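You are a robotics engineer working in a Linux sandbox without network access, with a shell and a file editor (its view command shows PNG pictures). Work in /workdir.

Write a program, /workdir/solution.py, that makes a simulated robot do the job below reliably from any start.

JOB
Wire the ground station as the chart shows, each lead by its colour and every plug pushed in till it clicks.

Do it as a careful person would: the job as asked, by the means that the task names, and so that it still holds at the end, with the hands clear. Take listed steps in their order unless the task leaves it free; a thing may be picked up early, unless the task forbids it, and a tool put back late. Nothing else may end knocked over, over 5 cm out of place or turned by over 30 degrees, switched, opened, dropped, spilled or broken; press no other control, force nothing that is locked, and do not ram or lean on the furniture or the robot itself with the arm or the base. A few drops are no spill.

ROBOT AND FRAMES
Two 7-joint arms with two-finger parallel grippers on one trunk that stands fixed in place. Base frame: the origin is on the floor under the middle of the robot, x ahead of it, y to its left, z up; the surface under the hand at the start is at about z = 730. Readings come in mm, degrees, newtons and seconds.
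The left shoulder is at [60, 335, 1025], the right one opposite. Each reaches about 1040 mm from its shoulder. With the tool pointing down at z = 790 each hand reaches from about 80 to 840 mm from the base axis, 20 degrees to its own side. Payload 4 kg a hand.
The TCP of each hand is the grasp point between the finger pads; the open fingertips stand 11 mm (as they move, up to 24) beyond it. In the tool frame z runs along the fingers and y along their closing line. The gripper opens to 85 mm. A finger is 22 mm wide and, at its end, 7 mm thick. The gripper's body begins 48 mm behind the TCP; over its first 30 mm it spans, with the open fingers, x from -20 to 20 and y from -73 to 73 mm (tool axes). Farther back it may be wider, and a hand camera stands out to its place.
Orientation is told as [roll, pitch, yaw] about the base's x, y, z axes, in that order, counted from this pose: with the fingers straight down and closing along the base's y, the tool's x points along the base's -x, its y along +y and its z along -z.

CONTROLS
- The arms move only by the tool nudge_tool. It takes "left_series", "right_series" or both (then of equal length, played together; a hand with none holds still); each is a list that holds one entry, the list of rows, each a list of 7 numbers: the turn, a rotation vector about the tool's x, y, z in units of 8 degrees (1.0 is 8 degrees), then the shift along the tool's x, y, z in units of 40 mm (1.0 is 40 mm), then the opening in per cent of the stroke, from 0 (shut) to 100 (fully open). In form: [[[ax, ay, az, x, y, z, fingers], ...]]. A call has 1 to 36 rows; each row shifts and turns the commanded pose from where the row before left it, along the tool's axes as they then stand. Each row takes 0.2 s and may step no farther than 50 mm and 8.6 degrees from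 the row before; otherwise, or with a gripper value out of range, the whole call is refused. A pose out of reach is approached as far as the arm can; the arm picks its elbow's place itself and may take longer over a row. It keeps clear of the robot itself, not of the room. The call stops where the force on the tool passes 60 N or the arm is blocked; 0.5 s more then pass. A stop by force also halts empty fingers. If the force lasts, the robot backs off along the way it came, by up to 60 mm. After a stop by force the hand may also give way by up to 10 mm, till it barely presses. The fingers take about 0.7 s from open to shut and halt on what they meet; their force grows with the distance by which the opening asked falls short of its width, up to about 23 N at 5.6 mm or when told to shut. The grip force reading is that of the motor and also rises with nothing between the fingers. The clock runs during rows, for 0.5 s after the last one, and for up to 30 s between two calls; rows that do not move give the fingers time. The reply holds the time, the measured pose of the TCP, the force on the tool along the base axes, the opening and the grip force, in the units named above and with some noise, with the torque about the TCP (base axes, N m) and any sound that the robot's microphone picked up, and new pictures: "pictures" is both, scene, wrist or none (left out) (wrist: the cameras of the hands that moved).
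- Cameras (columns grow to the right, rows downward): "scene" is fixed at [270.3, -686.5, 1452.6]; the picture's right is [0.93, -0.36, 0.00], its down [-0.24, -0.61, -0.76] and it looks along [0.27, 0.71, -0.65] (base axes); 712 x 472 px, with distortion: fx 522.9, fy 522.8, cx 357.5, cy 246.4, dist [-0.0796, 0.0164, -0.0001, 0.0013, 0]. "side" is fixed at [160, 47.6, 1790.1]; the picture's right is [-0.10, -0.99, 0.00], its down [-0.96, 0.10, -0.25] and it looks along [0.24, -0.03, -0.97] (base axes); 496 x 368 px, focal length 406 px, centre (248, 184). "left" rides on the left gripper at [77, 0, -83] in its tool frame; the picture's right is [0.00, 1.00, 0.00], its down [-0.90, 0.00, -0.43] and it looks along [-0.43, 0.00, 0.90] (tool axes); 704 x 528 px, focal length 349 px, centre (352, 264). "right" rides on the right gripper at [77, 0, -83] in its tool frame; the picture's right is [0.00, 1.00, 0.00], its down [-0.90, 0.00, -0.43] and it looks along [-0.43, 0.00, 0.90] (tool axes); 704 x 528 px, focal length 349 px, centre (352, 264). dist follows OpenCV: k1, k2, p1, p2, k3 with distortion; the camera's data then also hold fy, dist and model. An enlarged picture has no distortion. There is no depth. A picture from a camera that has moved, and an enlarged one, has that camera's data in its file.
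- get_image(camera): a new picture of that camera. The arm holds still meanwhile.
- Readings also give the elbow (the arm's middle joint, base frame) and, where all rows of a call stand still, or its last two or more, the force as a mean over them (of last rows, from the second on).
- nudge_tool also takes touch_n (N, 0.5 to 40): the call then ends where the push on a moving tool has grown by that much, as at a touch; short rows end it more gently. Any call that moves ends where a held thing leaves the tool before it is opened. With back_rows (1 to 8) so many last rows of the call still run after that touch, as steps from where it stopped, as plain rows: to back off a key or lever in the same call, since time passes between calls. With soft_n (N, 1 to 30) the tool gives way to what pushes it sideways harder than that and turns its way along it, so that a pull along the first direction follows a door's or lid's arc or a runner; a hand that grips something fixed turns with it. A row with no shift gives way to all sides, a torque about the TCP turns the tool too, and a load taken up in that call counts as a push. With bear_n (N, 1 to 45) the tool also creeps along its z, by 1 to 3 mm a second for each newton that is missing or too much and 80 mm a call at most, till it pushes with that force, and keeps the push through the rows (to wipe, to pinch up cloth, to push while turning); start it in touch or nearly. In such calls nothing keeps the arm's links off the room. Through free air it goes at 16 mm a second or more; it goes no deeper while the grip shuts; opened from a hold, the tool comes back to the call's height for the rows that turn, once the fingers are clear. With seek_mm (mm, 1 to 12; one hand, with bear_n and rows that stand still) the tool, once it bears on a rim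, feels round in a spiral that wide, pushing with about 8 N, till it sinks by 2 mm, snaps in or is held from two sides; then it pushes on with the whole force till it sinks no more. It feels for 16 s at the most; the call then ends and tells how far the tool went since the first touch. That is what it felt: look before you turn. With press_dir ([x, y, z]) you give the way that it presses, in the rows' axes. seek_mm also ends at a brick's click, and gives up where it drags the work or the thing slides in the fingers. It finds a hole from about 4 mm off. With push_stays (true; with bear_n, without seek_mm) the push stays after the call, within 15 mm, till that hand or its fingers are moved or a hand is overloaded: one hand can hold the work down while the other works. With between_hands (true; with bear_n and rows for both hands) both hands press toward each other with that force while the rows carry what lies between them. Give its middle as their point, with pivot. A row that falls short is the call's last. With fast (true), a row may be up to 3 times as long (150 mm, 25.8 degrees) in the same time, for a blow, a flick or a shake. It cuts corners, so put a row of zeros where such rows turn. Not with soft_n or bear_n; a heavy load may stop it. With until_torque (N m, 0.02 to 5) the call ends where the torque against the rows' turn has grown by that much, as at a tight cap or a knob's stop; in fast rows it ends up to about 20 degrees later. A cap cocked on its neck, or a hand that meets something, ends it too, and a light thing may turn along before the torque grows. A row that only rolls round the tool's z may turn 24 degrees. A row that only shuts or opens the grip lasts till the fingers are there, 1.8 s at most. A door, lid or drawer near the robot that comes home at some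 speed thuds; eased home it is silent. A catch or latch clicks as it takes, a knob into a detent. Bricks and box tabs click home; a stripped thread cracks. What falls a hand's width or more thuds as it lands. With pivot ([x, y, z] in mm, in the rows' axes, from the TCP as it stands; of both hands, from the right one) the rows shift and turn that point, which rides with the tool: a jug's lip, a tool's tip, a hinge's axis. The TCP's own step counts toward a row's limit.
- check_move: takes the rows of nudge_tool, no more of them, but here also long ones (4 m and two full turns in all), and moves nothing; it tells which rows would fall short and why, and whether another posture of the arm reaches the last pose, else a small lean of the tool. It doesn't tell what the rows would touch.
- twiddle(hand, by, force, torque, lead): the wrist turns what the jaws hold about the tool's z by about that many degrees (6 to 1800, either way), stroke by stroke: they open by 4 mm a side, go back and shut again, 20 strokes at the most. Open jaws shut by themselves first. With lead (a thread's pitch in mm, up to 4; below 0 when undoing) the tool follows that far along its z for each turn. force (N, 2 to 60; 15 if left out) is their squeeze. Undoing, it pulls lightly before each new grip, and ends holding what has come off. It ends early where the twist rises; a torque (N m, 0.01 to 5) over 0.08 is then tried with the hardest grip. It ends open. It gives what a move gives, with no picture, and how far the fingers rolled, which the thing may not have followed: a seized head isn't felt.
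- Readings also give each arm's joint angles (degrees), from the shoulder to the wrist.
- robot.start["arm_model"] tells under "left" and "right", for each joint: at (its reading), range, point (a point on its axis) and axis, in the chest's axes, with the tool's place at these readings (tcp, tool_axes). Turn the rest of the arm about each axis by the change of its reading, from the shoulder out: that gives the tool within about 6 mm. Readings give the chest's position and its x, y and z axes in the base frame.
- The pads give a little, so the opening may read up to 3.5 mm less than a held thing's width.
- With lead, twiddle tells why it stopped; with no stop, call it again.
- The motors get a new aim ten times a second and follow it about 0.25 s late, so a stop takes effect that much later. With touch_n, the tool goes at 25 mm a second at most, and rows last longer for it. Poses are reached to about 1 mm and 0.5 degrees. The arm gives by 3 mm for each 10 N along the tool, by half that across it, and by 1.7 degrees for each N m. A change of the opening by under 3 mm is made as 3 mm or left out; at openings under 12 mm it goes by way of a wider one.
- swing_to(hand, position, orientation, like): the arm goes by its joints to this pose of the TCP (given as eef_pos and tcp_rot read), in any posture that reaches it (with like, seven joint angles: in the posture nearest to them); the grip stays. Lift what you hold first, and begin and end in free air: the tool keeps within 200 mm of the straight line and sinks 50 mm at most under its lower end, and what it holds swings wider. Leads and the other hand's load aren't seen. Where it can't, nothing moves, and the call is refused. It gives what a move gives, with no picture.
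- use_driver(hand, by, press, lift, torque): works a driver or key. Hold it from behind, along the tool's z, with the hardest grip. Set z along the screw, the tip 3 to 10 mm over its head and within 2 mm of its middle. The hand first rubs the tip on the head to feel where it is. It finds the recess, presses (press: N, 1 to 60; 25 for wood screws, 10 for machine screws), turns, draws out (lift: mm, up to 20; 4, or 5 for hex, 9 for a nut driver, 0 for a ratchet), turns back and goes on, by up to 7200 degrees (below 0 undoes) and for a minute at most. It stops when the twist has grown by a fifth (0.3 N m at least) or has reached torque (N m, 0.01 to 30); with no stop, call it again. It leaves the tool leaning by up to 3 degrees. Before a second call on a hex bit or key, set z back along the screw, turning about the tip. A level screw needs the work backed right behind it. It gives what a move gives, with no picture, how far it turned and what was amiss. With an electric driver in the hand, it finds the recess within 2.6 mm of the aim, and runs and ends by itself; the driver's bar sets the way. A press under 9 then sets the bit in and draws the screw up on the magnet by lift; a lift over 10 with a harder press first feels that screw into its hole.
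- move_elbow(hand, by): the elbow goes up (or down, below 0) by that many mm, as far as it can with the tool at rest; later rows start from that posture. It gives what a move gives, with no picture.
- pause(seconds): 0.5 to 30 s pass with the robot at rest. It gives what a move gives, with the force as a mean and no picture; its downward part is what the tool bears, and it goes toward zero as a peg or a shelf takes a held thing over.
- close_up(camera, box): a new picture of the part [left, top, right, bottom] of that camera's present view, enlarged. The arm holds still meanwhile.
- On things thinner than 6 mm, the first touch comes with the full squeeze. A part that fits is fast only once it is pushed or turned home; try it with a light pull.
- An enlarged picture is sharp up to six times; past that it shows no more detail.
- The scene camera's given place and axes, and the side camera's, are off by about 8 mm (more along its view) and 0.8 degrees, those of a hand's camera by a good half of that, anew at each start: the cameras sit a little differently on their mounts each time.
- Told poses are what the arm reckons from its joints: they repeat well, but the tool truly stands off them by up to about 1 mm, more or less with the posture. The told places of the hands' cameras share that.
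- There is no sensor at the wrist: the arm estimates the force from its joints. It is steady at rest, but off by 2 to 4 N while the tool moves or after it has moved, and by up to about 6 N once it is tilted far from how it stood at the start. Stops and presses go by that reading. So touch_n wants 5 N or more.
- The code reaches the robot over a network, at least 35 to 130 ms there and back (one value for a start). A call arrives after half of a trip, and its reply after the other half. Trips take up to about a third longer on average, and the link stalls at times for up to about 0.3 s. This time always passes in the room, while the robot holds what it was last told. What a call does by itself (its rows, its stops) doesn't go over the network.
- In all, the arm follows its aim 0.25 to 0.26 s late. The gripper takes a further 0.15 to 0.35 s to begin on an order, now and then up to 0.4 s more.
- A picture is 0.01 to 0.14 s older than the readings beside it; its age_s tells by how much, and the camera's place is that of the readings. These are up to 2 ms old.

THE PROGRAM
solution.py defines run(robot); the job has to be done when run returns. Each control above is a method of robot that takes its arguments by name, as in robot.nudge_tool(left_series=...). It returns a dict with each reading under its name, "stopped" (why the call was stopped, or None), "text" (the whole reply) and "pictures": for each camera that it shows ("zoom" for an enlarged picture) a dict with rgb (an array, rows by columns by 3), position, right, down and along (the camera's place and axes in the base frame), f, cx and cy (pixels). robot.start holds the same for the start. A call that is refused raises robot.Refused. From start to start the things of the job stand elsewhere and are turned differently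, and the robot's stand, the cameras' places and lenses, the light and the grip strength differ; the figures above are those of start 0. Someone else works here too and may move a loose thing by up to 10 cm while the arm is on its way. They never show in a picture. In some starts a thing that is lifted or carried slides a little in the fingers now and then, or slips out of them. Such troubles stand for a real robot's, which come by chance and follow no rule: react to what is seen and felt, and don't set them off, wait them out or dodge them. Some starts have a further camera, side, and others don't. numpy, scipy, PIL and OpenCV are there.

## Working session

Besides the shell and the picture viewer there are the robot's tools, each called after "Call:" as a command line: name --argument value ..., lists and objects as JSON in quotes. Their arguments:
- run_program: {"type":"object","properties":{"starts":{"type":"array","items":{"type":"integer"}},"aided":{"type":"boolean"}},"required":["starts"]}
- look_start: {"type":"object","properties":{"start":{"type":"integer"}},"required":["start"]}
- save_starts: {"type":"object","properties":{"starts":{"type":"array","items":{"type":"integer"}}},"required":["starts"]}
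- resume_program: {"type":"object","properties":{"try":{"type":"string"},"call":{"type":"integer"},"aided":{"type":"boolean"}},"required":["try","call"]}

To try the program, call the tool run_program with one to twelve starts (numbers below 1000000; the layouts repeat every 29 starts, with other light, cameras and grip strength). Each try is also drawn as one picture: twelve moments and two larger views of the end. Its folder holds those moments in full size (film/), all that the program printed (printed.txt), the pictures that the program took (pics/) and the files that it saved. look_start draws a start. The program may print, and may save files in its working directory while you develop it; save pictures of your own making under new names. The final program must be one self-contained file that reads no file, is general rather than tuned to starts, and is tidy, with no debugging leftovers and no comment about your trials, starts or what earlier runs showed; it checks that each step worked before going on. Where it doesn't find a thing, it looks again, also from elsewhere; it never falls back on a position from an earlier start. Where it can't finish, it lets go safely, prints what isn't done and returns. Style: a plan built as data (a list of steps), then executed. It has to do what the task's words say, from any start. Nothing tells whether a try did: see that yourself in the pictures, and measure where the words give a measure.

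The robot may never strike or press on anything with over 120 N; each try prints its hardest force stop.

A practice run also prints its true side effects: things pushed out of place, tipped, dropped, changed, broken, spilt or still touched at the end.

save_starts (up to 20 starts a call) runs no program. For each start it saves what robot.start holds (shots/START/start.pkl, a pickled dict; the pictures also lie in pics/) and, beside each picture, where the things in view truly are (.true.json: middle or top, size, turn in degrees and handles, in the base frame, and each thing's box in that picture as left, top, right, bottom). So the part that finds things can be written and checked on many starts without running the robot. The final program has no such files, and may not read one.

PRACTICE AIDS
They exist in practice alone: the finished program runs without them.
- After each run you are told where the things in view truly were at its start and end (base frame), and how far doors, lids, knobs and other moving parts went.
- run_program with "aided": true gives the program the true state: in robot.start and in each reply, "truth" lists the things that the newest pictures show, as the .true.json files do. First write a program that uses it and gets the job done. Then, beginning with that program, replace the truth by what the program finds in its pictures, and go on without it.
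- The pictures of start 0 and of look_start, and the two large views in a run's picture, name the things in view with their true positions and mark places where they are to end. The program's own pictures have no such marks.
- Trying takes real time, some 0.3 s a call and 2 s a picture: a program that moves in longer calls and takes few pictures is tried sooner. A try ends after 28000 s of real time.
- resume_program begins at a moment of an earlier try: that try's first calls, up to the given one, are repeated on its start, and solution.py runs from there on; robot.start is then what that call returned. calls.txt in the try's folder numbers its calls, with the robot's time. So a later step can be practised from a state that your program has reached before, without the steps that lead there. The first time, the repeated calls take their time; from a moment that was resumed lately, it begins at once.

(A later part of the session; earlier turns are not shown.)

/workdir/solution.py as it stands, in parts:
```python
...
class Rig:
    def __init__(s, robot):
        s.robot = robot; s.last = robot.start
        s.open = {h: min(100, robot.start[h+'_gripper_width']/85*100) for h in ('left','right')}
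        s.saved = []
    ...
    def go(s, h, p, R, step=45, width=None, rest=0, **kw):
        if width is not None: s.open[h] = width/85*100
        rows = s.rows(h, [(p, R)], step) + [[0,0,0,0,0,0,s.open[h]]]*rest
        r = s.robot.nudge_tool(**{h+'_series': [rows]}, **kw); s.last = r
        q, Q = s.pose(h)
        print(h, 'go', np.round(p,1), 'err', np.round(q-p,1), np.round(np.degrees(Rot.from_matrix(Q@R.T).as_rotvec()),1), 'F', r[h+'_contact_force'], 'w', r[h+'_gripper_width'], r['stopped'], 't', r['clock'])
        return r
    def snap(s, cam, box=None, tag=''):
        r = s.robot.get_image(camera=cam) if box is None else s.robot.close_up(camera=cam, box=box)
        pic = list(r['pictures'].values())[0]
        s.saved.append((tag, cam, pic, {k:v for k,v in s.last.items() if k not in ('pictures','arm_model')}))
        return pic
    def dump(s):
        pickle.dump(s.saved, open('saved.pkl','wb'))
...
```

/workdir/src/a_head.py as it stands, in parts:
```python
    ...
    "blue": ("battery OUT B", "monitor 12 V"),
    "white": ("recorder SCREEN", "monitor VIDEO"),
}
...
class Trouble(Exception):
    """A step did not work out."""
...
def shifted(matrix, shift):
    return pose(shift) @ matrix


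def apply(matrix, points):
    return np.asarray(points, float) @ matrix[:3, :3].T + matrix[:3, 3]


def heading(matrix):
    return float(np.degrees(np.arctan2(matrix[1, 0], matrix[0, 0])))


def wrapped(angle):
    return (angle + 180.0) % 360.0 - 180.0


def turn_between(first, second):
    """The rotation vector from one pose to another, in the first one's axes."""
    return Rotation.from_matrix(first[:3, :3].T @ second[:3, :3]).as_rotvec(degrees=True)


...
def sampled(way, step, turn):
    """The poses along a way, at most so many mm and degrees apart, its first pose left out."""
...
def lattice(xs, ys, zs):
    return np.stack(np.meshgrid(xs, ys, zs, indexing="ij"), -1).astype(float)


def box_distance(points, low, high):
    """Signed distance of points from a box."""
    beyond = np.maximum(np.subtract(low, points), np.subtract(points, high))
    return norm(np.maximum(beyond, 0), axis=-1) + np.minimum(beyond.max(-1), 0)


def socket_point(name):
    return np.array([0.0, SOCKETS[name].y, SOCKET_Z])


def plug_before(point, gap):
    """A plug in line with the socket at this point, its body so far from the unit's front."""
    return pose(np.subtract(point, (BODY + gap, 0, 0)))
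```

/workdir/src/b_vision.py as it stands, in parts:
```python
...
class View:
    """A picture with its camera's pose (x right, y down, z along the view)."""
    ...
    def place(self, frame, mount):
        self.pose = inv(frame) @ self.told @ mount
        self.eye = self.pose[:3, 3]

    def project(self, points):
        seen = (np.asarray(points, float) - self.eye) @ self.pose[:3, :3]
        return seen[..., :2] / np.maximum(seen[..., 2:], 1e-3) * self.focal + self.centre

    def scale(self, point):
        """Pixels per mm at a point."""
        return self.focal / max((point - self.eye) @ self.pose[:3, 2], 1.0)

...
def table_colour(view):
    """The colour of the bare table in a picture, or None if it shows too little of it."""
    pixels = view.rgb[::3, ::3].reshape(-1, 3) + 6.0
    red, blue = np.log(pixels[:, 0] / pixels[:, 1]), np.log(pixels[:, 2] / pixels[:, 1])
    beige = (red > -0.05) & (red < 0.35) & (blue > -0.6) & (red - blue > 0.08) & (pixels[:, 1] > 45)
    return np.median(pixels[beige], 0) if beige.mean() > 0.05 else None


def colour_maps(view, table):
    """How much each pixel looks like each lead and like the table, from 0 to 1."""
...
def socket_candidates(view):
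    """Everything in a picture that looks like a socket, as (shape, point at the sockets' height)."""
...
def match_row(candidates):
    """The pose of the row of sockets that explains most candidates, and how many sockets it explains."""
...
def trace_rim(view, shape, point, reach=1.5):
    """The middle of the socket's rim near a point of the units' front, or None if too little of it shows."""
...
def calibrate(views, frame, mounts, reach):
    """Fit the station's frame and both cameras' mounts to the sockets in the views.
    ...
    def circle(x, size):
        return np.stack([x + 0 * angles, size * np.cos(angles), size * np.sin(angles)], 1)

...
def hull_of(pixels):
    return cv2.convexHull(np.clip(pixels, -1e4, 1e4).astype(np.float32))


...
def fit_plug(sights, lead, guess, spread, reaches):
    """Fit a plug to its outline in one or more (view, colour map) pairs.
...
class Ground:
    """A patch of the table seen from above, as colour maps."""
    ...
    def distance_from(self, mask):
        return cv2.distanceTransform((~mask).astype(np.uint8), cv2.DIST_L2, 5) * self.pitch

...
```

```bash
cd /workdir; cat > src/c_robot.py <<'EOF'
# ---------------------------------------------------------------- the robot

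STROKE = 85.0
FINGER = 24.0            # how far the nearly shut fingertips stand beyond the TCP
FINGER_HALF = 11.0
WRIST = 310.0            # from the TCP back to the wrist's middle
WRIST_REACH = (247.0, 722.0)
CAMERA = (77.0, 0.0, -83.0)
TRAVEL_Z = 225.0         # a TCP at this height is above everything on the table's near half
DOWN = np.diag([-1.0, 1.0, -1.0, 1.0])


def hand_pose(position, yaw=0.0, lean=0.0):
    """The tool pointing down, its fingers swung forward by the lean."""
    return pose(position, pitch=-lean, yaw=yaw) @ DOWN


def backed(tool, distance):
    return tool @ pose((0, 0, -distance))


def raised(tool, level):
    return shifted(tool, (0, 0, max(level - tool[2, 3], 0)))


def gripper_points(opening):
    """Points on the gripper's skin, in the tool frame."""
    half = opening / 2
    boxes = [((-11, 0, -15), (11, half + 7, FINGER)), ((-11, 0, -18), (11, half + 14, 15)),
             ((-15, 0, -35), (15, half + 34, -20)), ((-19, 0, -55), (19, max(half + 44, 58), -35)),
             ((-20, 0, -85), (20, max(half + 53, 64), -55)), ((-38, 0, -230), (38, 38, -105)),
             ((-54, 0, -124), (-30, 20, -88)), ((64, 0, -118), (99, 20, -87)), ((38, 0, -175), (82, 45, -138))]
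    points = []
    for low, high in boxes:
        grid = lattice(*[np.linspace(a, b, int(np.ceil((b - a) / 13)) + 1) for a, b in zip(low, high)]).reshape(-1, 3)
        points.append(grid[((grid == high) | (grid == low) & [True, False, True]).any(1)])
    points = np.concatenate(points)
    return np.concatenate([points, points * [1, -1, 1]])


def clearance(way, opening, boxes):
    """The least distance between the gripper and any of the boxes along a way."""
    skin = gripper_points(opening)
    points = np.concatenate([apply(tool, skin) for tool in way[:1] + sampled(way, 8, 6)])
    least = 30.0
    for low, high in boxes:
        near = np.all((points > np.subtract(low, 30)) & (points < np.add(high, 30)), axis=1)
        least = box_distance(points[near], low, high).min(initial=least)
    return float(least)


class Arm:
    """One arm with its gripper and camera; poses are in the station frame."""

    def __init__(self, cell, side):
        self.cell, self.side = cell, side
        self.sign = 1.0 if side == "left" else -1.0
        start = cell.robot.start
        self.opening = min(start[side + "_gripper_width"], STROKE)
        self.posture = list(start[side + "_joint angles"])
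        self.shoulder = np.add(start["chest position"], (60.0, 333.0 * self.sign, 0.0))

    def read(self, name):
        return self.cell.reading[f"{self.side}_{name}"]

    @property
    def pose(self):
        return inv(self.cell.frame) @ pose(self.read("eef_pos"), *self.read("tcp_rot")) @ DOWN

    @property
    def force(self):
        return np.array(self.read("contact_force")) @ self.cell.frame[:3, :3]

    @property
    def parking(self):
        return inv(self.cell.frame) @ hand_pose((400, 580 * self.sign, 1060))

    def is_at(self, tool, distance=5.0, angle=3.0):
        return norm(self.pose[:3, 3] - tool[:3, 3]) < distance and norm(turn_between(self.pose, tool)) < angle

    def reach_margin(self, way):
        """How far the wrist stays within the range of distances that the elbow allows."""
        wrists = [(self.cell.frame @ backed(tool, WRIST))[:3, 3] for tool in way[:1] + sampled(way, 15, 6)]
        distances = norm(np.array(wrists) - self.shoulder, axis=1)
        return float(min(distances.min() - WRIST_REACH[0], WRIST_REACH[1] - distances.max()))

    def rows(self, way, step=45.0, turn=8.0):
        poses = [self.pose] + sampled([self.pose] + list(way), step, turn)
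        return [[*(turn_between(first, second) / 8).tolist(), *((inv(first) @ second)[:3, 3] / 40).tolist(),
                 100 * self.opening / STROKE] for first, second in zip(poses, poses[1:])]

    def still(self, count):
        return [[0.0] * 6 + [100 * self.opening / STROKE]] * count

    def can_follow(self, way):
        try:
            reply = self.cell.robot.check_move(**{self.side + "_series": [self.rows(way, 400, 90)]})
        except self.cell.robot.Refused:
            return False
        note("check", self.side, reply["text"][:200])
        return "every row is in reach" in reply["text"]

    def move(self, way, step=45.0, rest=0, **options):
        """Follow a way; tells whether the arm got through without being stopped."""
        return self.cell.play({self: self.rows(way, step) + self.still(rest)}, **options)

    def travel(self, way, step=45.0, rest=0, **options):
        if not self.move(way, step, rest, **options) or not self.is_at(way[-1]):
            raise Trouble(f"the {self.side} hand did not get where it was sent")

    def settle(self, tool):
        """Take out what a longer move leaves of error."""
        for _ in range(2):
            if not self.is_at(tool, 0.35, 0.4):
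                self.move([tool], rest=1)

    def set_fingers(self, opening):
        self.opening = min(opening, STROKE)
        self.cell.play({self: self.still(1) + self.still(2)})

    def press(self, force, rows=5, **options):
        """Push into the units' front with a force."""
        direction = self.pose[0, :3].tolist()
        self.cell.play({self: self.still(rows)}, bear_n=force, press_dir=direction, **options)

    def swing(self, tool):
        """Go by the joints to a pose in free air, in a posture like the arm's first one."""
        target = self.cell.frame @ tool @ DOWN
        angles = Rotation.from_matrix(target[:3, :3]).as_euler("xyz", degrees=True)
        try:
            self.cell.take(self.cell.robot.swing_to(hand=self.side, position=target[:3, 3].tolist(),
                                                    orientation=angles.tolist(), like=self.posture))
        except self.cell.robot.Refused:
            pass

    def look(self, point=None, span=None):
        """A picture, or an enlarged one that is so many mm wide round a point."""
        robot = self.cell.robot
        if point is None:
            return self.cell.view(self.side, robot.get_image(camera=self.side)["pictures"][self.side])
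        lens = self.cell.lenses[self.side]
        lens.pose = self.pose @ self.cell.seats[self.side] @ self.cell.mounts[self.side]
        lens.eye = lens.pose[:3, 3]
        size = np.array(lens.rgb.shape[1::-1])
        box = size * np.clip(span * lens.scale(point) / size[0], 1 / 6, 1)
        corner = np.clip(lens.project(point) - box / 2, 0, size - box)
        reply = robot.close_up(camera=self.side, box=[int(round(v)) for v in (*corner, *(corner + box))])
        return self.cell.view(self.side, reply["pictures"]["zoom"])


class Cell:
    """The robot, with what has been learnt of its cameras and of the station's place."""

    def __init__(self, robot):
        self.robot, self.reading = robot, robot.start
        self.frame = pose((0, 0, TABLE_Z))
        self.clicks = 0
        self.arms = [Arm(self, "left"), Arm(self, "right")]
        self.mounts = {arm.side: np.eye(4) for arm in self.arms}
        self.lenses = {arm.side: self.view(arm.side, robot.start["pictures"][arm.side]) for arm in self.arms}
        self.seats = {arm.side: inv(arm.pose) @ self.lenses[arm.side].pose for arm in self.arms}
        self.tables = {side: np.array([150.0, 135.0, 110.0]) for side in self.mounts}

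    def view(self, side, picture):
        return View(picture, side, self.frame, self.mounts[side])

    def colours(self, view, learn=False):
        """A view's colour maps. The table's hue is learnt from wide views, its brightness from each."""
        seen, known = table_colour(view), self.tables[view.side]
        if seen is not None and learn:
            known = self.tables[view.side] = seen
        return colour_maps(view, known if seen is None else known * seen[1] / known[1])

    def take(self, reply):
        self.reading = reply
        heard = str(reply.get("heard", ""))
        self.clicks += "snap" in heard or "click" in heard
        note_reply(self, reply)

    def play(self, series, **options):
        """Play each arm's rows together; tells whether they ran to their end."""
        length = max(map(len, series.values()))
        series = {arm: rows + arm.still(length - len(rows)) for arm, rows in series.items()}
        for first in range(0, length, 36):
            try:
                self.take(self.robot.nudge_tool(
                    **{arm.side + "_series": [rows[first:first + 36]] for arm, rows in series.items()}, **options))
            except self.robot.Refused as refusal:
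                raise Trouble(f"a move was refused: {refusal}") from refusal
            if self.reading["stopped"]:
                return False
        return True

    def fly(self, targets, strict=True):
        """Bring empty hands to poses above the travel height, together."""
        targets = {arm: tool for arm, tool in targets.items() if not arm.is_at(tool, 3, 1)}
        if targets:
            self.play({arm: arm.rows([raised(arm.pose, TRAVEL_Z), tool]) + arm.still(1) for arm, tool in targets.items()})
        for arm, tool in targets.items():
            if strict and not arm.is_at(tool, 15, 5):
                arm.move([tool], rest=1)
                if not arm.is_at(tool, 15, 5):
                    arm.swing(tool)

    def other(self, arm):
        return self.arms[arm is self.arms[0]]

    def make_room(self, arm):
        self.fly({self.other(arm): self.other(arm).parking})


EOF
cat > src/d_job.py <<'EOF'
# ---------------------------------------------------------------- planning a hold

HOVER = 45.0             # how far above its hold the hand takes its last look at a plug
CARRY_Z = 62.0           # a plug at this height passes over those that are plugged in
STAND_OFF = 14.0         # from the pin's tip to the unit while the plug is measured in the fingers

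Hold = namedtuple("Hold", "tool opening penalty")
Move = namedtuple("Move", "arm hold approach target cost")


def hold_pose(plug, lean, back, flipped=False, aside=0.0):
    """The tool pose whose fingertips just clear the table and straddle a plug so far behind its body's front."""
    angle = np.radians(lean)
    height = 1.0 + FINGER * np.cos(angle) + FINGER_HALF * abs(np.sin(angle))
    flat = pose((*plug[:2, 3], 0), yaw=heading(plug)) @ pose((BODY - back, aside, 0), yaw=180 * flipped)
    return flat @ hand_pose((-(height - 6.5) * np.tan(angle), 0, height), lean=lean)


def finger_prints(plug, lead, back, aside, opening, thickness):
    """The points of the table that the fingers come down on and sweep while they shut."""
    xs = BODY - back + np.arange(-13, 12.1, 1.5)
    points = [lattice(xs, side * np.arange(lead.width / 2 + 3, opening / 2 + side * aside + thickness, 1.0), [0])
              for side in (1, -1)]
    flat = pose((*plug[:2, 3], 0), yaw=heading(plug))
    return apply(flat, np.concatenate([part.reshape(-1, 3) for part in points]))


def finger_places(plug, lead, ground):
    """Ways to set the fingers down round a plug, as (penalty, back, aside, opening); clear ones first."""
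    local = apply(inv(pose((*plug[:2, 3], 6), yaw=heading(plug))), ground.points)
    own = box_distance(local, (-TAIL - 8, -2.5, -9), (BODY + lead.pin, 2.5, 9)) < 2.5
    own |= box_distance(local, (-BODY, -lead.width / 2, -9), (BODY, lead.width / 2, 9)) < 2.5
    taken = np.max([ground.maps[colour] for colour in LEADS], 0) > 0.5
    taken = ndimage.binary_opening(taken & ~own, iterations=2)
    bodies = ground.distance_from(ground.distance_from(~taken) > 4) < 4.5
    from_cords, from_bodies = ground.distance_from(taken), ground.distance_from(bodies)
    places = []
    for back, (aside, play) in itertools.product((18, 21, 15, 24, 12), ((0, 13), (0, 8), (2.5, 12), (-2.5, 12))):
        opening = lead.width + play
        gaps = np.append(ground.read(from_cords, finger_prints(plug, lead, back, aside, opening, 7.5)),
                         ground.read(from_bodies, finger_prints(plug, lead, back, aside, opening, 14)))
        penalty = abs(back - 18) * 0.6 + 13 - play + abs(aside) + 3 * max(3 - gaps.min(), 0)
        places.append((penalty + (gaps == 0).sum() + 50 * (gaps.min() == 0), back, aside, opening))
    return sorted(places)


def approaches(tool):
    """Ways from the travel height down to a low pose: upright, or along the fingers."""
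    hover = backed(tool, HOVER)
    far = backed(tool, (TRAVEL_Z - tool[2, 3]) / -tool[2, 2])
    return [[raised(hover, TRAVEL_Z), hover, tool], [far, hover, tool]]


def carry_way(tool, grip, plug):
    """The way of a tool that lifts its plug, carries it over and lowers it to a pose."""
    start, end = tool @ grip, plug
    return [part @ inv(grip) for part in (start, raised(start, CARRY_Z), raised(end, CARRY_Z), end)]


def stand_off(socket, lead):
    return shifted(plug_before(socket_point(socket), lead.pin + STAND_OFF), (0, 0, -6))


# ---------------------------------------------------------------- the job

class Job:
    def __init__(self, robot):
        self.cell = Cell(robot)
        self.wired = {}          # socket -> colour of the plug that is in it
        self.ground = None       # the latest overview of the table

    def obstacles(self):
        return UNITS + [(socket_point(name) - (BODY + TAIL + 10, LEADS[colour].width / 2, 12),
                         socket_point(name) + (0, LEADS[colour].width / 2, 7)) for name, colour in self.wired.items()]

    # ------------------------------------------------------------ finding the station

    def find_station(self):
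        cell, candidates = self.cell, []
        for arm in cell.arms:
            arm.opening = STROKE
        for x, y, yaw, lean in ((420, 170, 0, 30), (420, 300, -10, 25), (380, 150, 0, 15), (480, 170, 0, 38)):
            cell.fly({arm: hand_pose((x, y * arm.sign, 235), yaw * arm.sign, lean) for arm in cell.arms}, strict=False)
            for arm in cell.arms:
                candidates += socket_candidates(arm.look())
            row, count = match_row(candidates)
            if count >= 6:
                cell.frame = cell.frame @ row
                return
        raise Trouble("the row of sockets was not found")

    def calibrate_cameras(self):
        cell, views = self.cell, []
        middle = SOCKETS["monitor VIDEO"].y / 2
        stations = ((-90, 160, 0, 30), (-70, 320, -28, 22), (-110, 170, 0, 0), (-70, 150, 30, 22), (-120, 230, 0, 15))
        for x, y, yaw, lean in stations:
            cell.fly({arm: hand_pose((x, middle + y * arm.sign, TRAVEL_Z), yaw * arm.sign, lean) for arm in cell.arms},
                     strict=False)
            views += [arm.look() for arm in cell.arms]
        for reach in (18, 3):
            cell.frame, cell.mounts, counts = calibrate(views, cell.frame, cell.mounts, reach)
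        note("frame", cell.frame[:3, 3], heading(cell.frame))
        if min(counts.values()) < 8:
            raise Trouble("the cameras saw too few sockets to be calibrated")

    # ------------------------------------------------------------ finding plugs

    def sight(self, arm):
        """A wide view with its colour maps and the pixels that neither fingers nor wired plugs cover."""
        view = arm.look()
        usable = np.zeros(view.rgb.shape[:2], np.float32)
        usable[:int(view.project(apply(arm.pose, (FINGER_HALF, 0, 12)))[1]) - 4] = 1
        for low, high in self.obstacles()[len(UNITS):]:
            corners = lattice(*zip(np.add(low, (8, -2, 3)), np.add(high, (0, 2, 2)))).reshape(-1, 3)
            cv2.fillConvexPoly(usable, hull_of(view.project(corners)).astype(np.int32), 0.0)
        return view, self.cell.colours(view, learn=True), usable

    def overview(self, shift=(0, 0)):
        cell = self.cell
        for arm in cell.arms:
            arm.opening = STROKE
        cell.fly({arm: hand_pose((-85 + shift[0], -305 + (190 + shift[1]) * arm.sign, 275), lean=-10) for arm in cell.arms})
        self.ground = Ground([self.sight(arm) for arm in cell.arms], (-340, -950), (-1, 340), 1.25)
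        note_ground(self.ground)

    def loose_plugs(self, colour):
        """The plugs of a lead that are not in a socket yet, the leftmost first."""
        count = sum(socket not in self.wired for socket in CHART[colour])
        found = []
        for shift in ((0, 0), (-70, 130), (25, -40), (0, 260)):
            if self.ground is None or any(shift):
                self.overview(shift)
            for score, plug in self.ground.plugs(colour, count):
                note("coarse", colour, round(score, 2), plug[:3, 3], heading(plug))
                if score > 0.72 and all(norm(plug[:3, 3] - other[:3, 3]) > 12 for other in found):
                    found.append(plug)
            if len(found) >= count:
                break
        if not found:
            raise Trouble(f"no loose {colour} plug was found")
        return sorted(found[:count], key=lambda plug: -plug[1, 3])

    def inspect(self, colour, guess):
        """Look straight down on a plug. Returns its pose, the sight of it and the ground round it."""
        cell, lead = self.cell, LEADS[colour]
        arm = max(cell.arms, key=lambda arm: arm.sign * apply(cell.frame, guess[:3, 3])[1])
        tool = hand_pose((0, 0, TRAVEL_Z + 15), lean=-10)
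        eye = (min(guess[0, 3], -40), guess[1, 3], 0)
        tool = shifted(tool, (eye - apply(tool, CAMERA)) * (1, 1, 0))
        cell.fly({arm: tool, cell.other(arm): cell.other(arm).parking})
        view = arm.look(guess[:3, 3], 170)
        maps = cell.colours(view)
        ground = Ground([(view, maps, np.ones_like(maps[colour]))], guess[:2, 3] - 60, guess[:2, 3] + 60, 0.5)
        for image in ground.maps.values():
            image[ground.points[..., 0] > -1] = 0
        score, plug = ground.plugs(colour, 1)[0]
        sight = (view, maps[colour])
        plug, share = fit_plug([sight], lead, plug, np.array([5, 5, 1, 2, 2, 10.0]), (3, 1.5, 1))
        note_plug("inspect", self, colour, plug, score, share)
        if score < 0.65 or share < 0.4:
            raise Trouble(f"the {colour} plug is not where it was seen")
        return plug, sight, ground

    # ------------------------------------------------------------ choosing how to take a plug

    def holds(self, plug, places, leans, flips):
        """The holds on a plug at which the gripper touches nothing else, with the ways down to them."""
        for (penalty, back, aside, opening), lean, flipped in itertools.product(places, leans, flips):
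            tool = hold_pose(plug, lean, back, flipped, aside)
            ways = [way for way in approaches(tool) if clearance(way, opening, self.obstacles()) > 3]
            if ways:
                yield Hold(tool, opening, penalty + 2 * leans.index(lean) + 6 * flipped), ways

    def moves(self, hold, ways, onward, target, cost=0.0):
        """The arms that can take a hold and then follow a way, the cost growing as their reach gets tight."""
        for arm, way in itertools.product(self.cell.arms, ways):
            margin = arm.reach_margin(way + onward)
            if margin > 0:
                across = -arm.sign * np.mean([apply(self.cell.frame, tool[:3, 3])[1] for tool in (way[-1], onward[-1])])
                yield Move(arm, hold, way + onward, target,
                           cost + hold.penalty + max(25 - margin, 0) / 5 + max(across, -50) / 40)

    def direct_moves(self, plug, lead, socket, places):
        """Moves that take a plug from where it lies into its socket."""
        home = plug_before(socket_point(socket), 0)
        for hold, ways in self.holds(plug, places, [25, 16, 30, 6], [False]):
            grip = inv(hold.tool) @ pose((*plug[:2, 3], lead.height / 2), yaw=heading(plug))
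            grip[1, 3] = 0
            onward = carry_way(hold.tool, grip, stand_off(socket, lead))
            onward += [part @ inv(grip) for part in (shifted(home, (-lead.pin - 3, 0, 0)), home)]
            if clearance(onward, lead.width + 4, self.obstacles()) > 3:
                yield from self.moves(hold, ways, onward + [backed(onward[-1], HOVER)], None)

    def resting_places(self, plug, colour, socket):
        """Free places of the table from which a plug can go straight into its socket, the handiest first."""
        lead, ground = LEADS[colour], self.ground
        others = np.max([ground.maps[other] for other in LEADS if other != colour], 0) > 0.5
        bare = ndimage.binary_closing((ground.maps["table"] > 0.5) | (ground.maps[colour] > 0.2), iterations=2)
        room = ground.distance_from(others | ~bare)
        outline = lattice(np.arange(-30, 25, 4), np.arange(-24, 25, 4), [0]).reshape(-1, 3)
        spots = []
        for x, y, yaw in itertools.product((-45, -60, -80, -105, -130), range(-180, 181, 20), (0, 25, -25)):
            spot = pose((x, SOCKETS[socket].y + y, lead.height / 2), yaw=yaw)
            gaps = ground.read(room, apply(spot, outline))
            moved = norm(spot[:2, 3] - plug[:2, 3])
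            if moved > 15 or abs(wrapped(heading(plug) - yaw)) > 20:
                spots.append((0.05 * (moved + abs(y) + abs(yaw) + abs(x + 80)) + max(8 - gaps.min(), 0)
                              + 0.5 * (gaps < 1).sum(), spot))
        good = ((cost, spot) for cost, spot in sorted(spots, key=lambda item: item[0])
                if any(move.arm.reach_margin(move.approach[:3]) > 12
                       for move in self.direct_moves(spot, lead, socket, [(0, 18, 0, lead.width + 13)])))
        return list(itertools.islice(good, 6))

    def shifting_moves(self, plug, colour, socket, places):
        """Moves that only lay a plug down where it is easier to take."""
        lead, spots = LEADS[colour], self.resting_places(plug, colour, socket)
        for hold, ways in self.holds(plug, places, [10, 0, 22, -12, -22], [False, True]):
            grip = inv(hold.tool) @ pose((*plug[:2, 3], lead.height / 2), yaw=heading(plug))
            for cost, spot in spots:
                onward = carry_way(hold.tool, grip, spot)
                onward.append(backed(onward[-1], HOVER))
                if clearance(onward, hold.opening, self.obstacles()) > 3:
                    yield from self.moves(hold, ways, onward, spot, cost)

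    def first_feasible(self, moves):
        """The cheapest of the moves that the robot's own check lets through."""
        moves = sorted(moves, key=lambda move: move.cost)
        for arm in dict.fromkeys(move.arm for move in moves):
            self.cell.make_room(arm)
            kinds = {}
            for move in moves:
                if move.arm is arm:
                    kinds.setdefault(tuple(np.round(move.hold.tool[:3, 2], 2)) + (heading(move.hold.tool) > 0,
                                     round(move.approach[0][0, 3] / 30)), move)
            for move in list(kinds.values())[:8]:
                if arm.can_follow(move.approach):
                    return move
        return None

    # ------------------------------------------------------------ handling a plug

    def pick(self, move, colour, plug, sight):
        """Take a plug after a second look from close by. Returns its pose in the tool frame."""
        arm, lead = move.arm, LEADS[colour]
        top, hover, tool = move.approach[:3]
        arm.opening = move.hold.opening
        arm.travel([top])
        arm.travel([hover], step=30, rest=1)
        view = arm.look(plug[:3, 3], 90)
        close = (view, self.cell.colours(view)[colour])
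        raised_plug, _ = fit_plug([sight, close], lead, plug, np.array([4, 4, 3, 6, 6, 4.0]), (4, 2, 1.2))
        seen, share = fit_plug([close], lead, raised_plug, np.array([2, 2, 0.5, 2, 1, 1.5]), (2, 1))
        note_plug("hover", self, colour, seen, 0, share)
        if share < 0.35:
            raise Trouble(f"the {colour} plug is not where it was seen")
        change = pose((*seen[:2, 3], 0), yaw=heading(seen)) @ inv(pose((*plug[:2, 3], 0), yaw=heading(plug)))
        tool = change @ tool
        if not arm.move([backed(tool, 16), tool], step=8, touch_n=7):
            if arm.pose[2, 3] > tool[2, 3] + 5:
                raise Trouble(f"the fingers met something above the {colour} plug")
            arm.move([shifted(arm.pose, (0, 0, 0.8))])
        note("down", arm.pose[:3, 3] - tool[:3, 3])
        arm.set_fingers(0)
        self.check_hold(arm, colour)
        grip = inv(arm.pose) @ seen
        return pose((grip[0, 3], 0, grip[2, 3])) @ upright(grip)

    def check_hold(self, arm, colour):
        if abs(arm.read("gripper_width") - LEADS[colour].width) > 2:
            raise Trouble(f"the fingers do not hold the {colour} plug")

    def carry(self, arm, colour, grip, target):
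        way = carry_way(arm.pose, grip, target)[1:]
        arm.travel(way, step=20, rest=1, touch_n=12)
        self.check_hold(arm, colour)

    def measure(self, arm, colour, socket, grip):
        """The plug's pose in the tool frame and its socket's place, both from one picture."""
        view = arm.look(apply(arm.pose @ grip, (BODY, 0, 3)), 70)
        image = self.cell.colours(view)[colour]
        plug, share = fit_plug([(view, image)], LEADS[colour], arm.pose @ grip,
                               np.array([2.5, 2, 1.5, 1.5, 4, 0.7]), (4, 2, 1, 0.6))
        point = trace_rim(view, SOCKETS[socket].shape, socket_point(socket), 3.0)
        note_plug("held", self, colour, plug, 0, share)
        note("  grip change", (inv(grip) @ inv(arm.pose) @ plug)[:3, 3], turn_between(arm.pose @ grip, plug),
             "socket", None if point is None else point - socket_point(socket))
        if share < 0.35:
            raise Trouble(f"the {colour} plug has slipped in the fingers")
        return inv(arm.pose) @ plug, socket_point(socket) if point is None else point

    def insert(self, arm, colour, socket, grip):
        """Bring the held plug's pin into the socket and push till it clicks; tells whether it did."""
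        cell, lead = self.cell, LEADS[colour]
        grip, point = self.measure(arm, colour, socket, grip)
        tip = apply(grip, (BODY + lead.pin, 0, 0))
        grip = pose(tip) @ upright(grip) @ pose((-BODY - lead.pin, 0, 0))

        def tool_at(gap):
            return plug_before(point, gap) @ inv(grip)

        def gap():
            return point[0] - apply(arm.pose @ grip, (BODY, 0, 0))[0]

        if clearance([tool_at(0)], lead.width, UNITS) < 0.5:
            raise Trouble(f"the {colour} plug sits badly in the fingers")
        arm.travel([tool_at(lead.pin + 4)], step=8, rest=1)
        arm.settle(tool_at(lead.pin + 4))
        idle, clicks = arm.force, cell.clicks
        arm.move([tool_at(-1)], step=2, touch_n=7)
        note("touch gap", gap(), (arm.pose - tool_at(gap()))[:3, 3], arm.force - idle)
        if gap() > lead.pin - 1.5:
            arm.press(16, seek_mm=3)
            note("seek gap", gap(), (arm.pose - tool_at(gap()))[:3, 3], arm.force - idle)
        for force in (21, 25, 30):
            if cell.clicks == clicks and -1.5 < gap() < lead.pin - 1:
                arm.press(force)
                note("press", force, "gap", gap(), arm.force - idle)
        self.ease(arm, idle)
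        if cell.clicks == clicks and gap() > lead.pin - 1:
            arm.move([shifted(arm.pose, (-STAND_OFF, 0, -6))], step=5, rest=1)
            raise Trouble(f"the {colour} plug did not enter its socket")
        return cell.clicks > clicks

    @staticmethod
    def ease(arm, idle):
        """Take the push off a plug, so that the hand stands still when it lets go."""
        for _ in range(4):
            push = (idle - arm.force)[0]
            if push < 4:
                return
            arm.move([shifted(arm.pose, (-push / 1.8, 0, 0))], step=4, rest=2)

    def withdraw(self, arm, colour):
        """Let go and rise to the travel height."""
        if arm.opening < LEADS[colour].width:
            arm.set_fingers(max(arm.read("gripper_width"), LEADS[colour].width) + 9)
        if arm.pose[2, 3] < TRAVEL_Z - 5:
            ways = [way[::-1] for way in approaches(arm.pose)]
            way = max(ways, key=lambda way: min(clearance(way[1:], arm.opening, self.obstacles()),
                                                arm.reach_margin(way) + 5, 8))
            arm.move(way[1:], step=25)
        self.ground = None

    def lay_down(self, arm, colour):
        """Lower a plug that is still in the fingers to the table below it."""
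        if arm.opening == 0 and arm.read("gripper_width") > 3:
            tool = arm.pose
            lowest = apply(tool, gripper_points(LEADS[colour].width))[:, 2].min()
            arm.move([shifted(tool, (0, 0, min(1.5 - lowest, 0)))], step=8, touch_n=7)

    # ------------------------------------------------------------ steps

    def plug_in(self, colour, socket):
        lead = LEADS[colour]
        for _ in range(4):
            plugs = self.loose_plugs(colour)
            guess = plugs[0 if socket == CHART[colour][0] else -1]
            self.ground, overview = None, self.ground
            plug, sight, ground = self.inspect(colour, guess)
            self.ground = overview
            places = finger_places(plug, lead, ground)[:8]
            note("places", [tuple(np.round(place, 1).tolist()) for place in places[:3]])
            places = [place for place in places if place[0] < places[0][0] + 30]
            move = (self.first_feasible(self.direct_moves(plug, lead, socket, places))
                    or self.first_feasible(self.shifting_moves(plug, colour, socket, places[:3])))
            if move is None:
                raise Trouble(f"no way to take the {colour} plug was found")
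            arm = move.arm
            note("move", arm.side, "lean", np.degrees(np.arcsin(-move.hold.tool[2, 0])), "cost", move.cost,
                 None if move.target is None else (move.target[:3, 3], heading(move.target)))
            try:
                grip = self.pick(move, colour, plug, sight)
                if move.target is not None:
                    self.carry(arm, colour, grip, shifted(move.target, (0, 0, 5)))
                    self.lay_down(arm, colour)
                    continue
                self.carry(arm, colour, grip, stand_off(socket, lead))
                clicked = self.insert(arm, colour, socket, grip)
                self.wired[socket] = colour
                note("WIRED", socket, clicked)
                return
            except Trouble:
                self.lay_down(arm, colour)
                raise
            finally:
                self.withdraw(arm, colour)
        raise Trouble(f"the {colour} plug did not come to lie well")

    def park(self):
        self.cell.fly({arm: arm.parking for arm in self.cell.arms})


def upright(grip):
    """The turn of a plug between flat fingers: only its pitch about their closing line is free."""
    axis = grip[:3, 0] * (1, 0, 1) / np.hypot(grip[0, 0], grip[2, 0])
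    across = np.array([0.0, np.sign(grip[1, 1]), 0.0])
    turn = np.eye(4)
    turn[:3, :3] = np.stack([axis, across, np.cross(axis, across)], 1)
    return turn


Step = namedtuple("Step", "action arguments tries")


def run(robot):
    job = Job(robot)
    plan = [Step("find_station", (), 1), Step("calibrate_cameras", (), 2)]
    plan += [Step("plug_in", (colour, socket), 3) for colour in CHART for socket in CHART[colour]]
    plan += [Step("park", (), 1)]
    while plan:
        step = plan.pop(0)
        note("STEP", step)
        try:
            getattr(job, step.action)(*step.arguments)
        except Trouble as trouble:
            job.ground = None
            print(f"{step.action} {step.arguments}: {trouble}")
            if step.tries > 1:
                plan.insert(0, step._replace(tries=step.tries - 1))
    missing = [name for name in SOCKETS if name not in job.wired]
    print("not wired: " + ", ".join(missing) if missing else "all leads are wired")
EOF
cat > src/z_debug.py <<'EOF'


# ================= development only =================
import pickle, time, traceback
np.set_printoptions(precision=1, suppress=True, linewidth=200)
DBG = dict(log=[], calls=0, pics=0, n=0, truth={}, fits=[], clock=0.0)
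def _fmt(v):
    if isinstance(v, (float, np.floating)): return f"{v:.2f}"
    if isinstance(v, tuple): return "(" + " ".join(_fmt(x) for x in v) + ")"
    return str(v)
def note(*a):
    DBG['log'].append(f"[{DBG['calls']:3d} {DBG['clock']:5.0f}] " + " ".join(_fmt(v) for v in a))
def note_reply(cell, r):
    DBG['clock'] = r['clock']
    if r['stopped'] or r.get('heard'): note("  reply", (r['stopped'] or '')[:110], r.get('heard', ''))
    extra = [l for l in r['text'].split('\n') if not l.startswith(('left_','right_','chest','clock','left j','right j','stopped','heard'))]
    if extra: note("  text", str(extra)[:240])
def _save(tag, im):
    DBG['n'] += 1
    cv2.imwrite(f"d{DBG['n']:03d}_{DBG['calls']:03d}_{tag}.jpg", im[..., ::-1], [1, 88])
def note_fit(sights, lead, guess, plug, edges, shares):
    view, image = sights[-1]; _, scale, points, normals, found, good = edges[-1]
    im = np.ascontiguousarray(view.rgb.copy())
    for u in view.project(apply(plug, points)): cv2.circle(im, tuple(np.round(u).astype(int).tolist()), 1, (0, 255, 255), -1)
    for u, g in zip(found, good):
        if g: cv2.circle(im, tuple(np.round(u).astype(int).tolist()), 1, (255, 0, 255), -1)
    DBG['fit_im'] = im[::-1, ::-1]
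    DBG['fits'].append(dict(calls=DBG['calls'], lead=lead, guess=guess, plug=plug, shares=shares,
        views=[dict(pose=v.pose, focal=v.focal, centre=v.centre, side=v.side, rgb=cv2.imencode('.jpg', v.rgb, [1, 96])[1]) for v, _ in sights]))
def note_plug(tag, job, colour, plug, score, share):
    w = job.cell.frame @ plug @ pose(((LEADS[colour].pin - 10) / 2, 0, 0))
    T = [t for t in DBG['truth'].get('things', []) if t['name'] == colour + ' plug']
    err = ''
    if T:
        t = min(T, key=lambda t: norm(np.array(t['centre']) - w[:3, 3]))
        err = f"err {w[:3,3]-t['centre']} {wrapped(heading(w)-t['yaw']-90):.0f} tilt {t.get('tilt')}"
    note(tag, colour, plug[:3, 3], Rotation.from_matrix(plug[:3, :3]).as_euler('xyz', degrees=True), "score", float(score), "share", float(share), err)
    if 'fit_im' in DBG: _save(tag + '_' + colour, DBG['fit_im'])
def note_ground(g):
    m = g.maps
    im = m['table'][..., None] * np.array([70, 60, 40]) + m['yellow'][..., None] * np.array([255, 255, 0]) + m['red'][..., None] * np.array([255, 0, 0]) + m['blue'][..., None] * np.array([0, 90, 255]) + m['white'][..., None] * 255
    _save('ground', im.clip(0, 255).astype(np.uint8)[::-1, ::-1])
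class _Spy:
    def __init__(s, robot): s._r = robot; s.start = robot.start; s.Refused = robot.Refused
    def __getattr__(s, name):
        f = getattr(s._r, name)
        def call(**kw):
            DBG['calls'] += 1
            r = f(**kw)
            if 'truth' in r and r.get('pictures'):
                t = r['truth']; DBG['truth'] = t if isinstance(t, dict) else {'things': t}
            return r
        return call
_run = run
def run(robot):
    t = time.process_time()
    try:
        _run(_Spy(robot))
    except Exception:
        note(traceback.format_exc()); raise
    finally:
        note("cpu", time.process_time() - t)
        open('log.txt', 'w').write("\n".join(DBG['log']) + "\n")
        pickle.dump(DBG['fits'], open('fits.pkl', 'wb'))
_print = print
def print(*a):
    note("PRINT", *a); _print(*a)
EOF
cat > dev/build.py <<'EOF'
import sys, ast
src=''.join(open(f'src/{n}.py').read() for n in ('a_head','b_vision','c_robot','d_job'))
if 'final' in sys.argv:
    lines=src.split('\n'); drop=set()
    for n in ast.walk(ast.parse(src)):
        if isinstance(n,ast.Expr) and isinstance(n.value,ast.Call) and getattr(n.value.func,'id','').startswith('note'):
            drop|=set(range(n.lineno-1,n.end_lineno))
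    src='\n'.join(l for i,l in enumerate(lines) if i not in drop)
else:
    src+=open('src/z_debug.py').read()
    for a in sys.argv[1:]: src+=open(a).read()
ast.parse(src); open('solution.py','w').write(src); print(len(src.split('\n')),'lines')
EOF
python3 dev/build.py
```

```text
1204 lines
```

Call:
run_program --starts '[7,0]' --aided true

```text
start 7: the program crashed; ended at 323 s after 189 calls; force stops 0; side effects: none; picture: runs/008_start7/film.png
truly, at the start (base frame, mm): yellow lead middle [495.0, 192.0, 733.0]; yellow plug middle [581.0, 227.0, 736.0], turned -99.0 degrees; yellow plug middle [566.0, 133.0, 736.0], turned -99.0 degrees; red lead middle [476.0, -8.0, 733.0]; red plug middle [534.0, 61.0, 736.0], turned -72.0 degrees; red plug middle [564.0, -29.0, 736.0], turned -72.0 degrees; blue lead middle [424.0, -206.0, 733.0]; blue plug middle [508.0, -163.0, 736.0], turned -96.0 degrees; blue plug middle [496.0, -267.0, 736.0], turned -96.0 degrees; white lead middle [391.0, -20.0, 732.0]; white plug middle [514.0, 298.0, 736.0], turned -89.0 degrees; white plug middle [530.0, -332.0, 736.0], turned -88.0 degrees
truly, at the end (base frame, mm): yellow lead middle [535.0, 135.0, 762.0]; yellow plug middle [613.0, 190.0, 770.0], turned -90.0 degrees; yellow plug middle [613.0, 80.0, 770.0], turned -90.0 degrees; red lead middle [536.0, -37.0, 762.0]; red plug middle [611.0, 20.0, 770.0], turned -90.0 degrees; red plug middle [611.0, -95.0, 770.0], turned -90.0 degrees; blue lead middle [535.0, -222.0, 764.0]; blue plug middle [611.0, -155.0, 770.0], turned -90.0 degrees; blue plug middle [610.0, -290.0, 771.0], turned -90.0 degrees; white lead middle [456.0, -46.0, 739.0]; white plug middle [605.0, 251.0, 768.0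], turned -91.0 degrees; white plug middle [611.0, -360.0, 770.0], turned -90.0 degrees
all leads are wired
Traceback (most recent call last):
  File "solution.py", line 1200, in run
    pickle.dump(DBG['fits'], open('fits.pkl', 'wb'))
    ~~~~~~~~~~~^^^^^^^^^^^^^^^^^^^^^^^^^^^^^^^^^^^^^
_pickle.PicklingError: Can't pickle <class '<run_path>.Lead'>: import of module '<run_path>' failed

start 0: the program crashed; ended at 389 s after 203 calls; force stops 0; side effects: none; picture: runs/008_start0/film.png
truly, at the start (base frame, mm): yellow lead middle [346.0, 42.0, 733.0]; yellow plug middle [437.0, 58.0, 736.0], turned -111.0 degrees; yellow plug middle [403.0, -30.0, 736.0], turned -111.0 degrees; red lead middle [343.0, -30.0, 734.0]; red plug middle [421.0, 17.0, 736.0], turned -90.0 degrees; red plug middle [419.0, -78.0, 736.0], turned -91.0 degrees; blue lead middle [336.0, -245.0, 733.0]; blue plug middle [392.0, -169.0, 736.0], turned -70.0 degrees; blue plug middle [428.0, -267.0, 736.0], turned -70.0 degrees; white lead middle [323.0, 89.0, 733.0]; white plug middle [457.0, 404.0, 736.0], turned -90.0 degrees; white plug middle [454.0, -226.0, 736.0], turned -92.0 degrees; wiring chart middle [810.0, 24.0, 863.0], turned -88.0 degrees
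truly, at the end (base frame, mm): yellow lead middle [437.0, 132.0, 757.0]; yellow plug middle [513.0, 190.0, 770.0], turned -90.0 degrees; yellow plug middle [513.0, 80.0, 770.0], turned -90.0 degrees; red lead middle [438.0, -9.0, 767.0]; red plug middle [472.0, 111.0, 743.0], turned -41.0 degrees; red plug middle [511.0, -95.0, 770.0], turned -90.0 degrees; blue lead middle [436.0, -223.0, 760.0]; blue plug middle [511.0, -155.0, 769.0], turned -90.0 degrees; blue plug middle [511.0, -290.0, 770.0], turned -90.0 degrees; white lead middle [362.0, -43.0, 740.0]; white plug middle [510.0, 251.0, 770.0], turned -92.0 degrees; white plug middle [510.0, -360.0, 771.0], turned -90.0 degrees
plug_in ('red', 'receiver 12 V'): no way to take the red plug was found
plug_in ('red', 'receiver 12 V'): no way to take the red plug was found
plug_in ('red', 'receiver 12 V'): no way to take the red plug was found
not wired: receiver 12 V
Traceback (most recent call last):
  File "solution.py", line 1200, in run
    pickle.dump(DBG['fits'], open('fits.pkl', 'wb'))
    ~~~~~~~~~~~^^^^^^^^^^^^^^^^^^^^^^^^^^^^^^^^^^^^^
_pickle.PicklingError: Can't pickle <class '<run_path>.Lead'>: import of module '<run_path>' failed
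```

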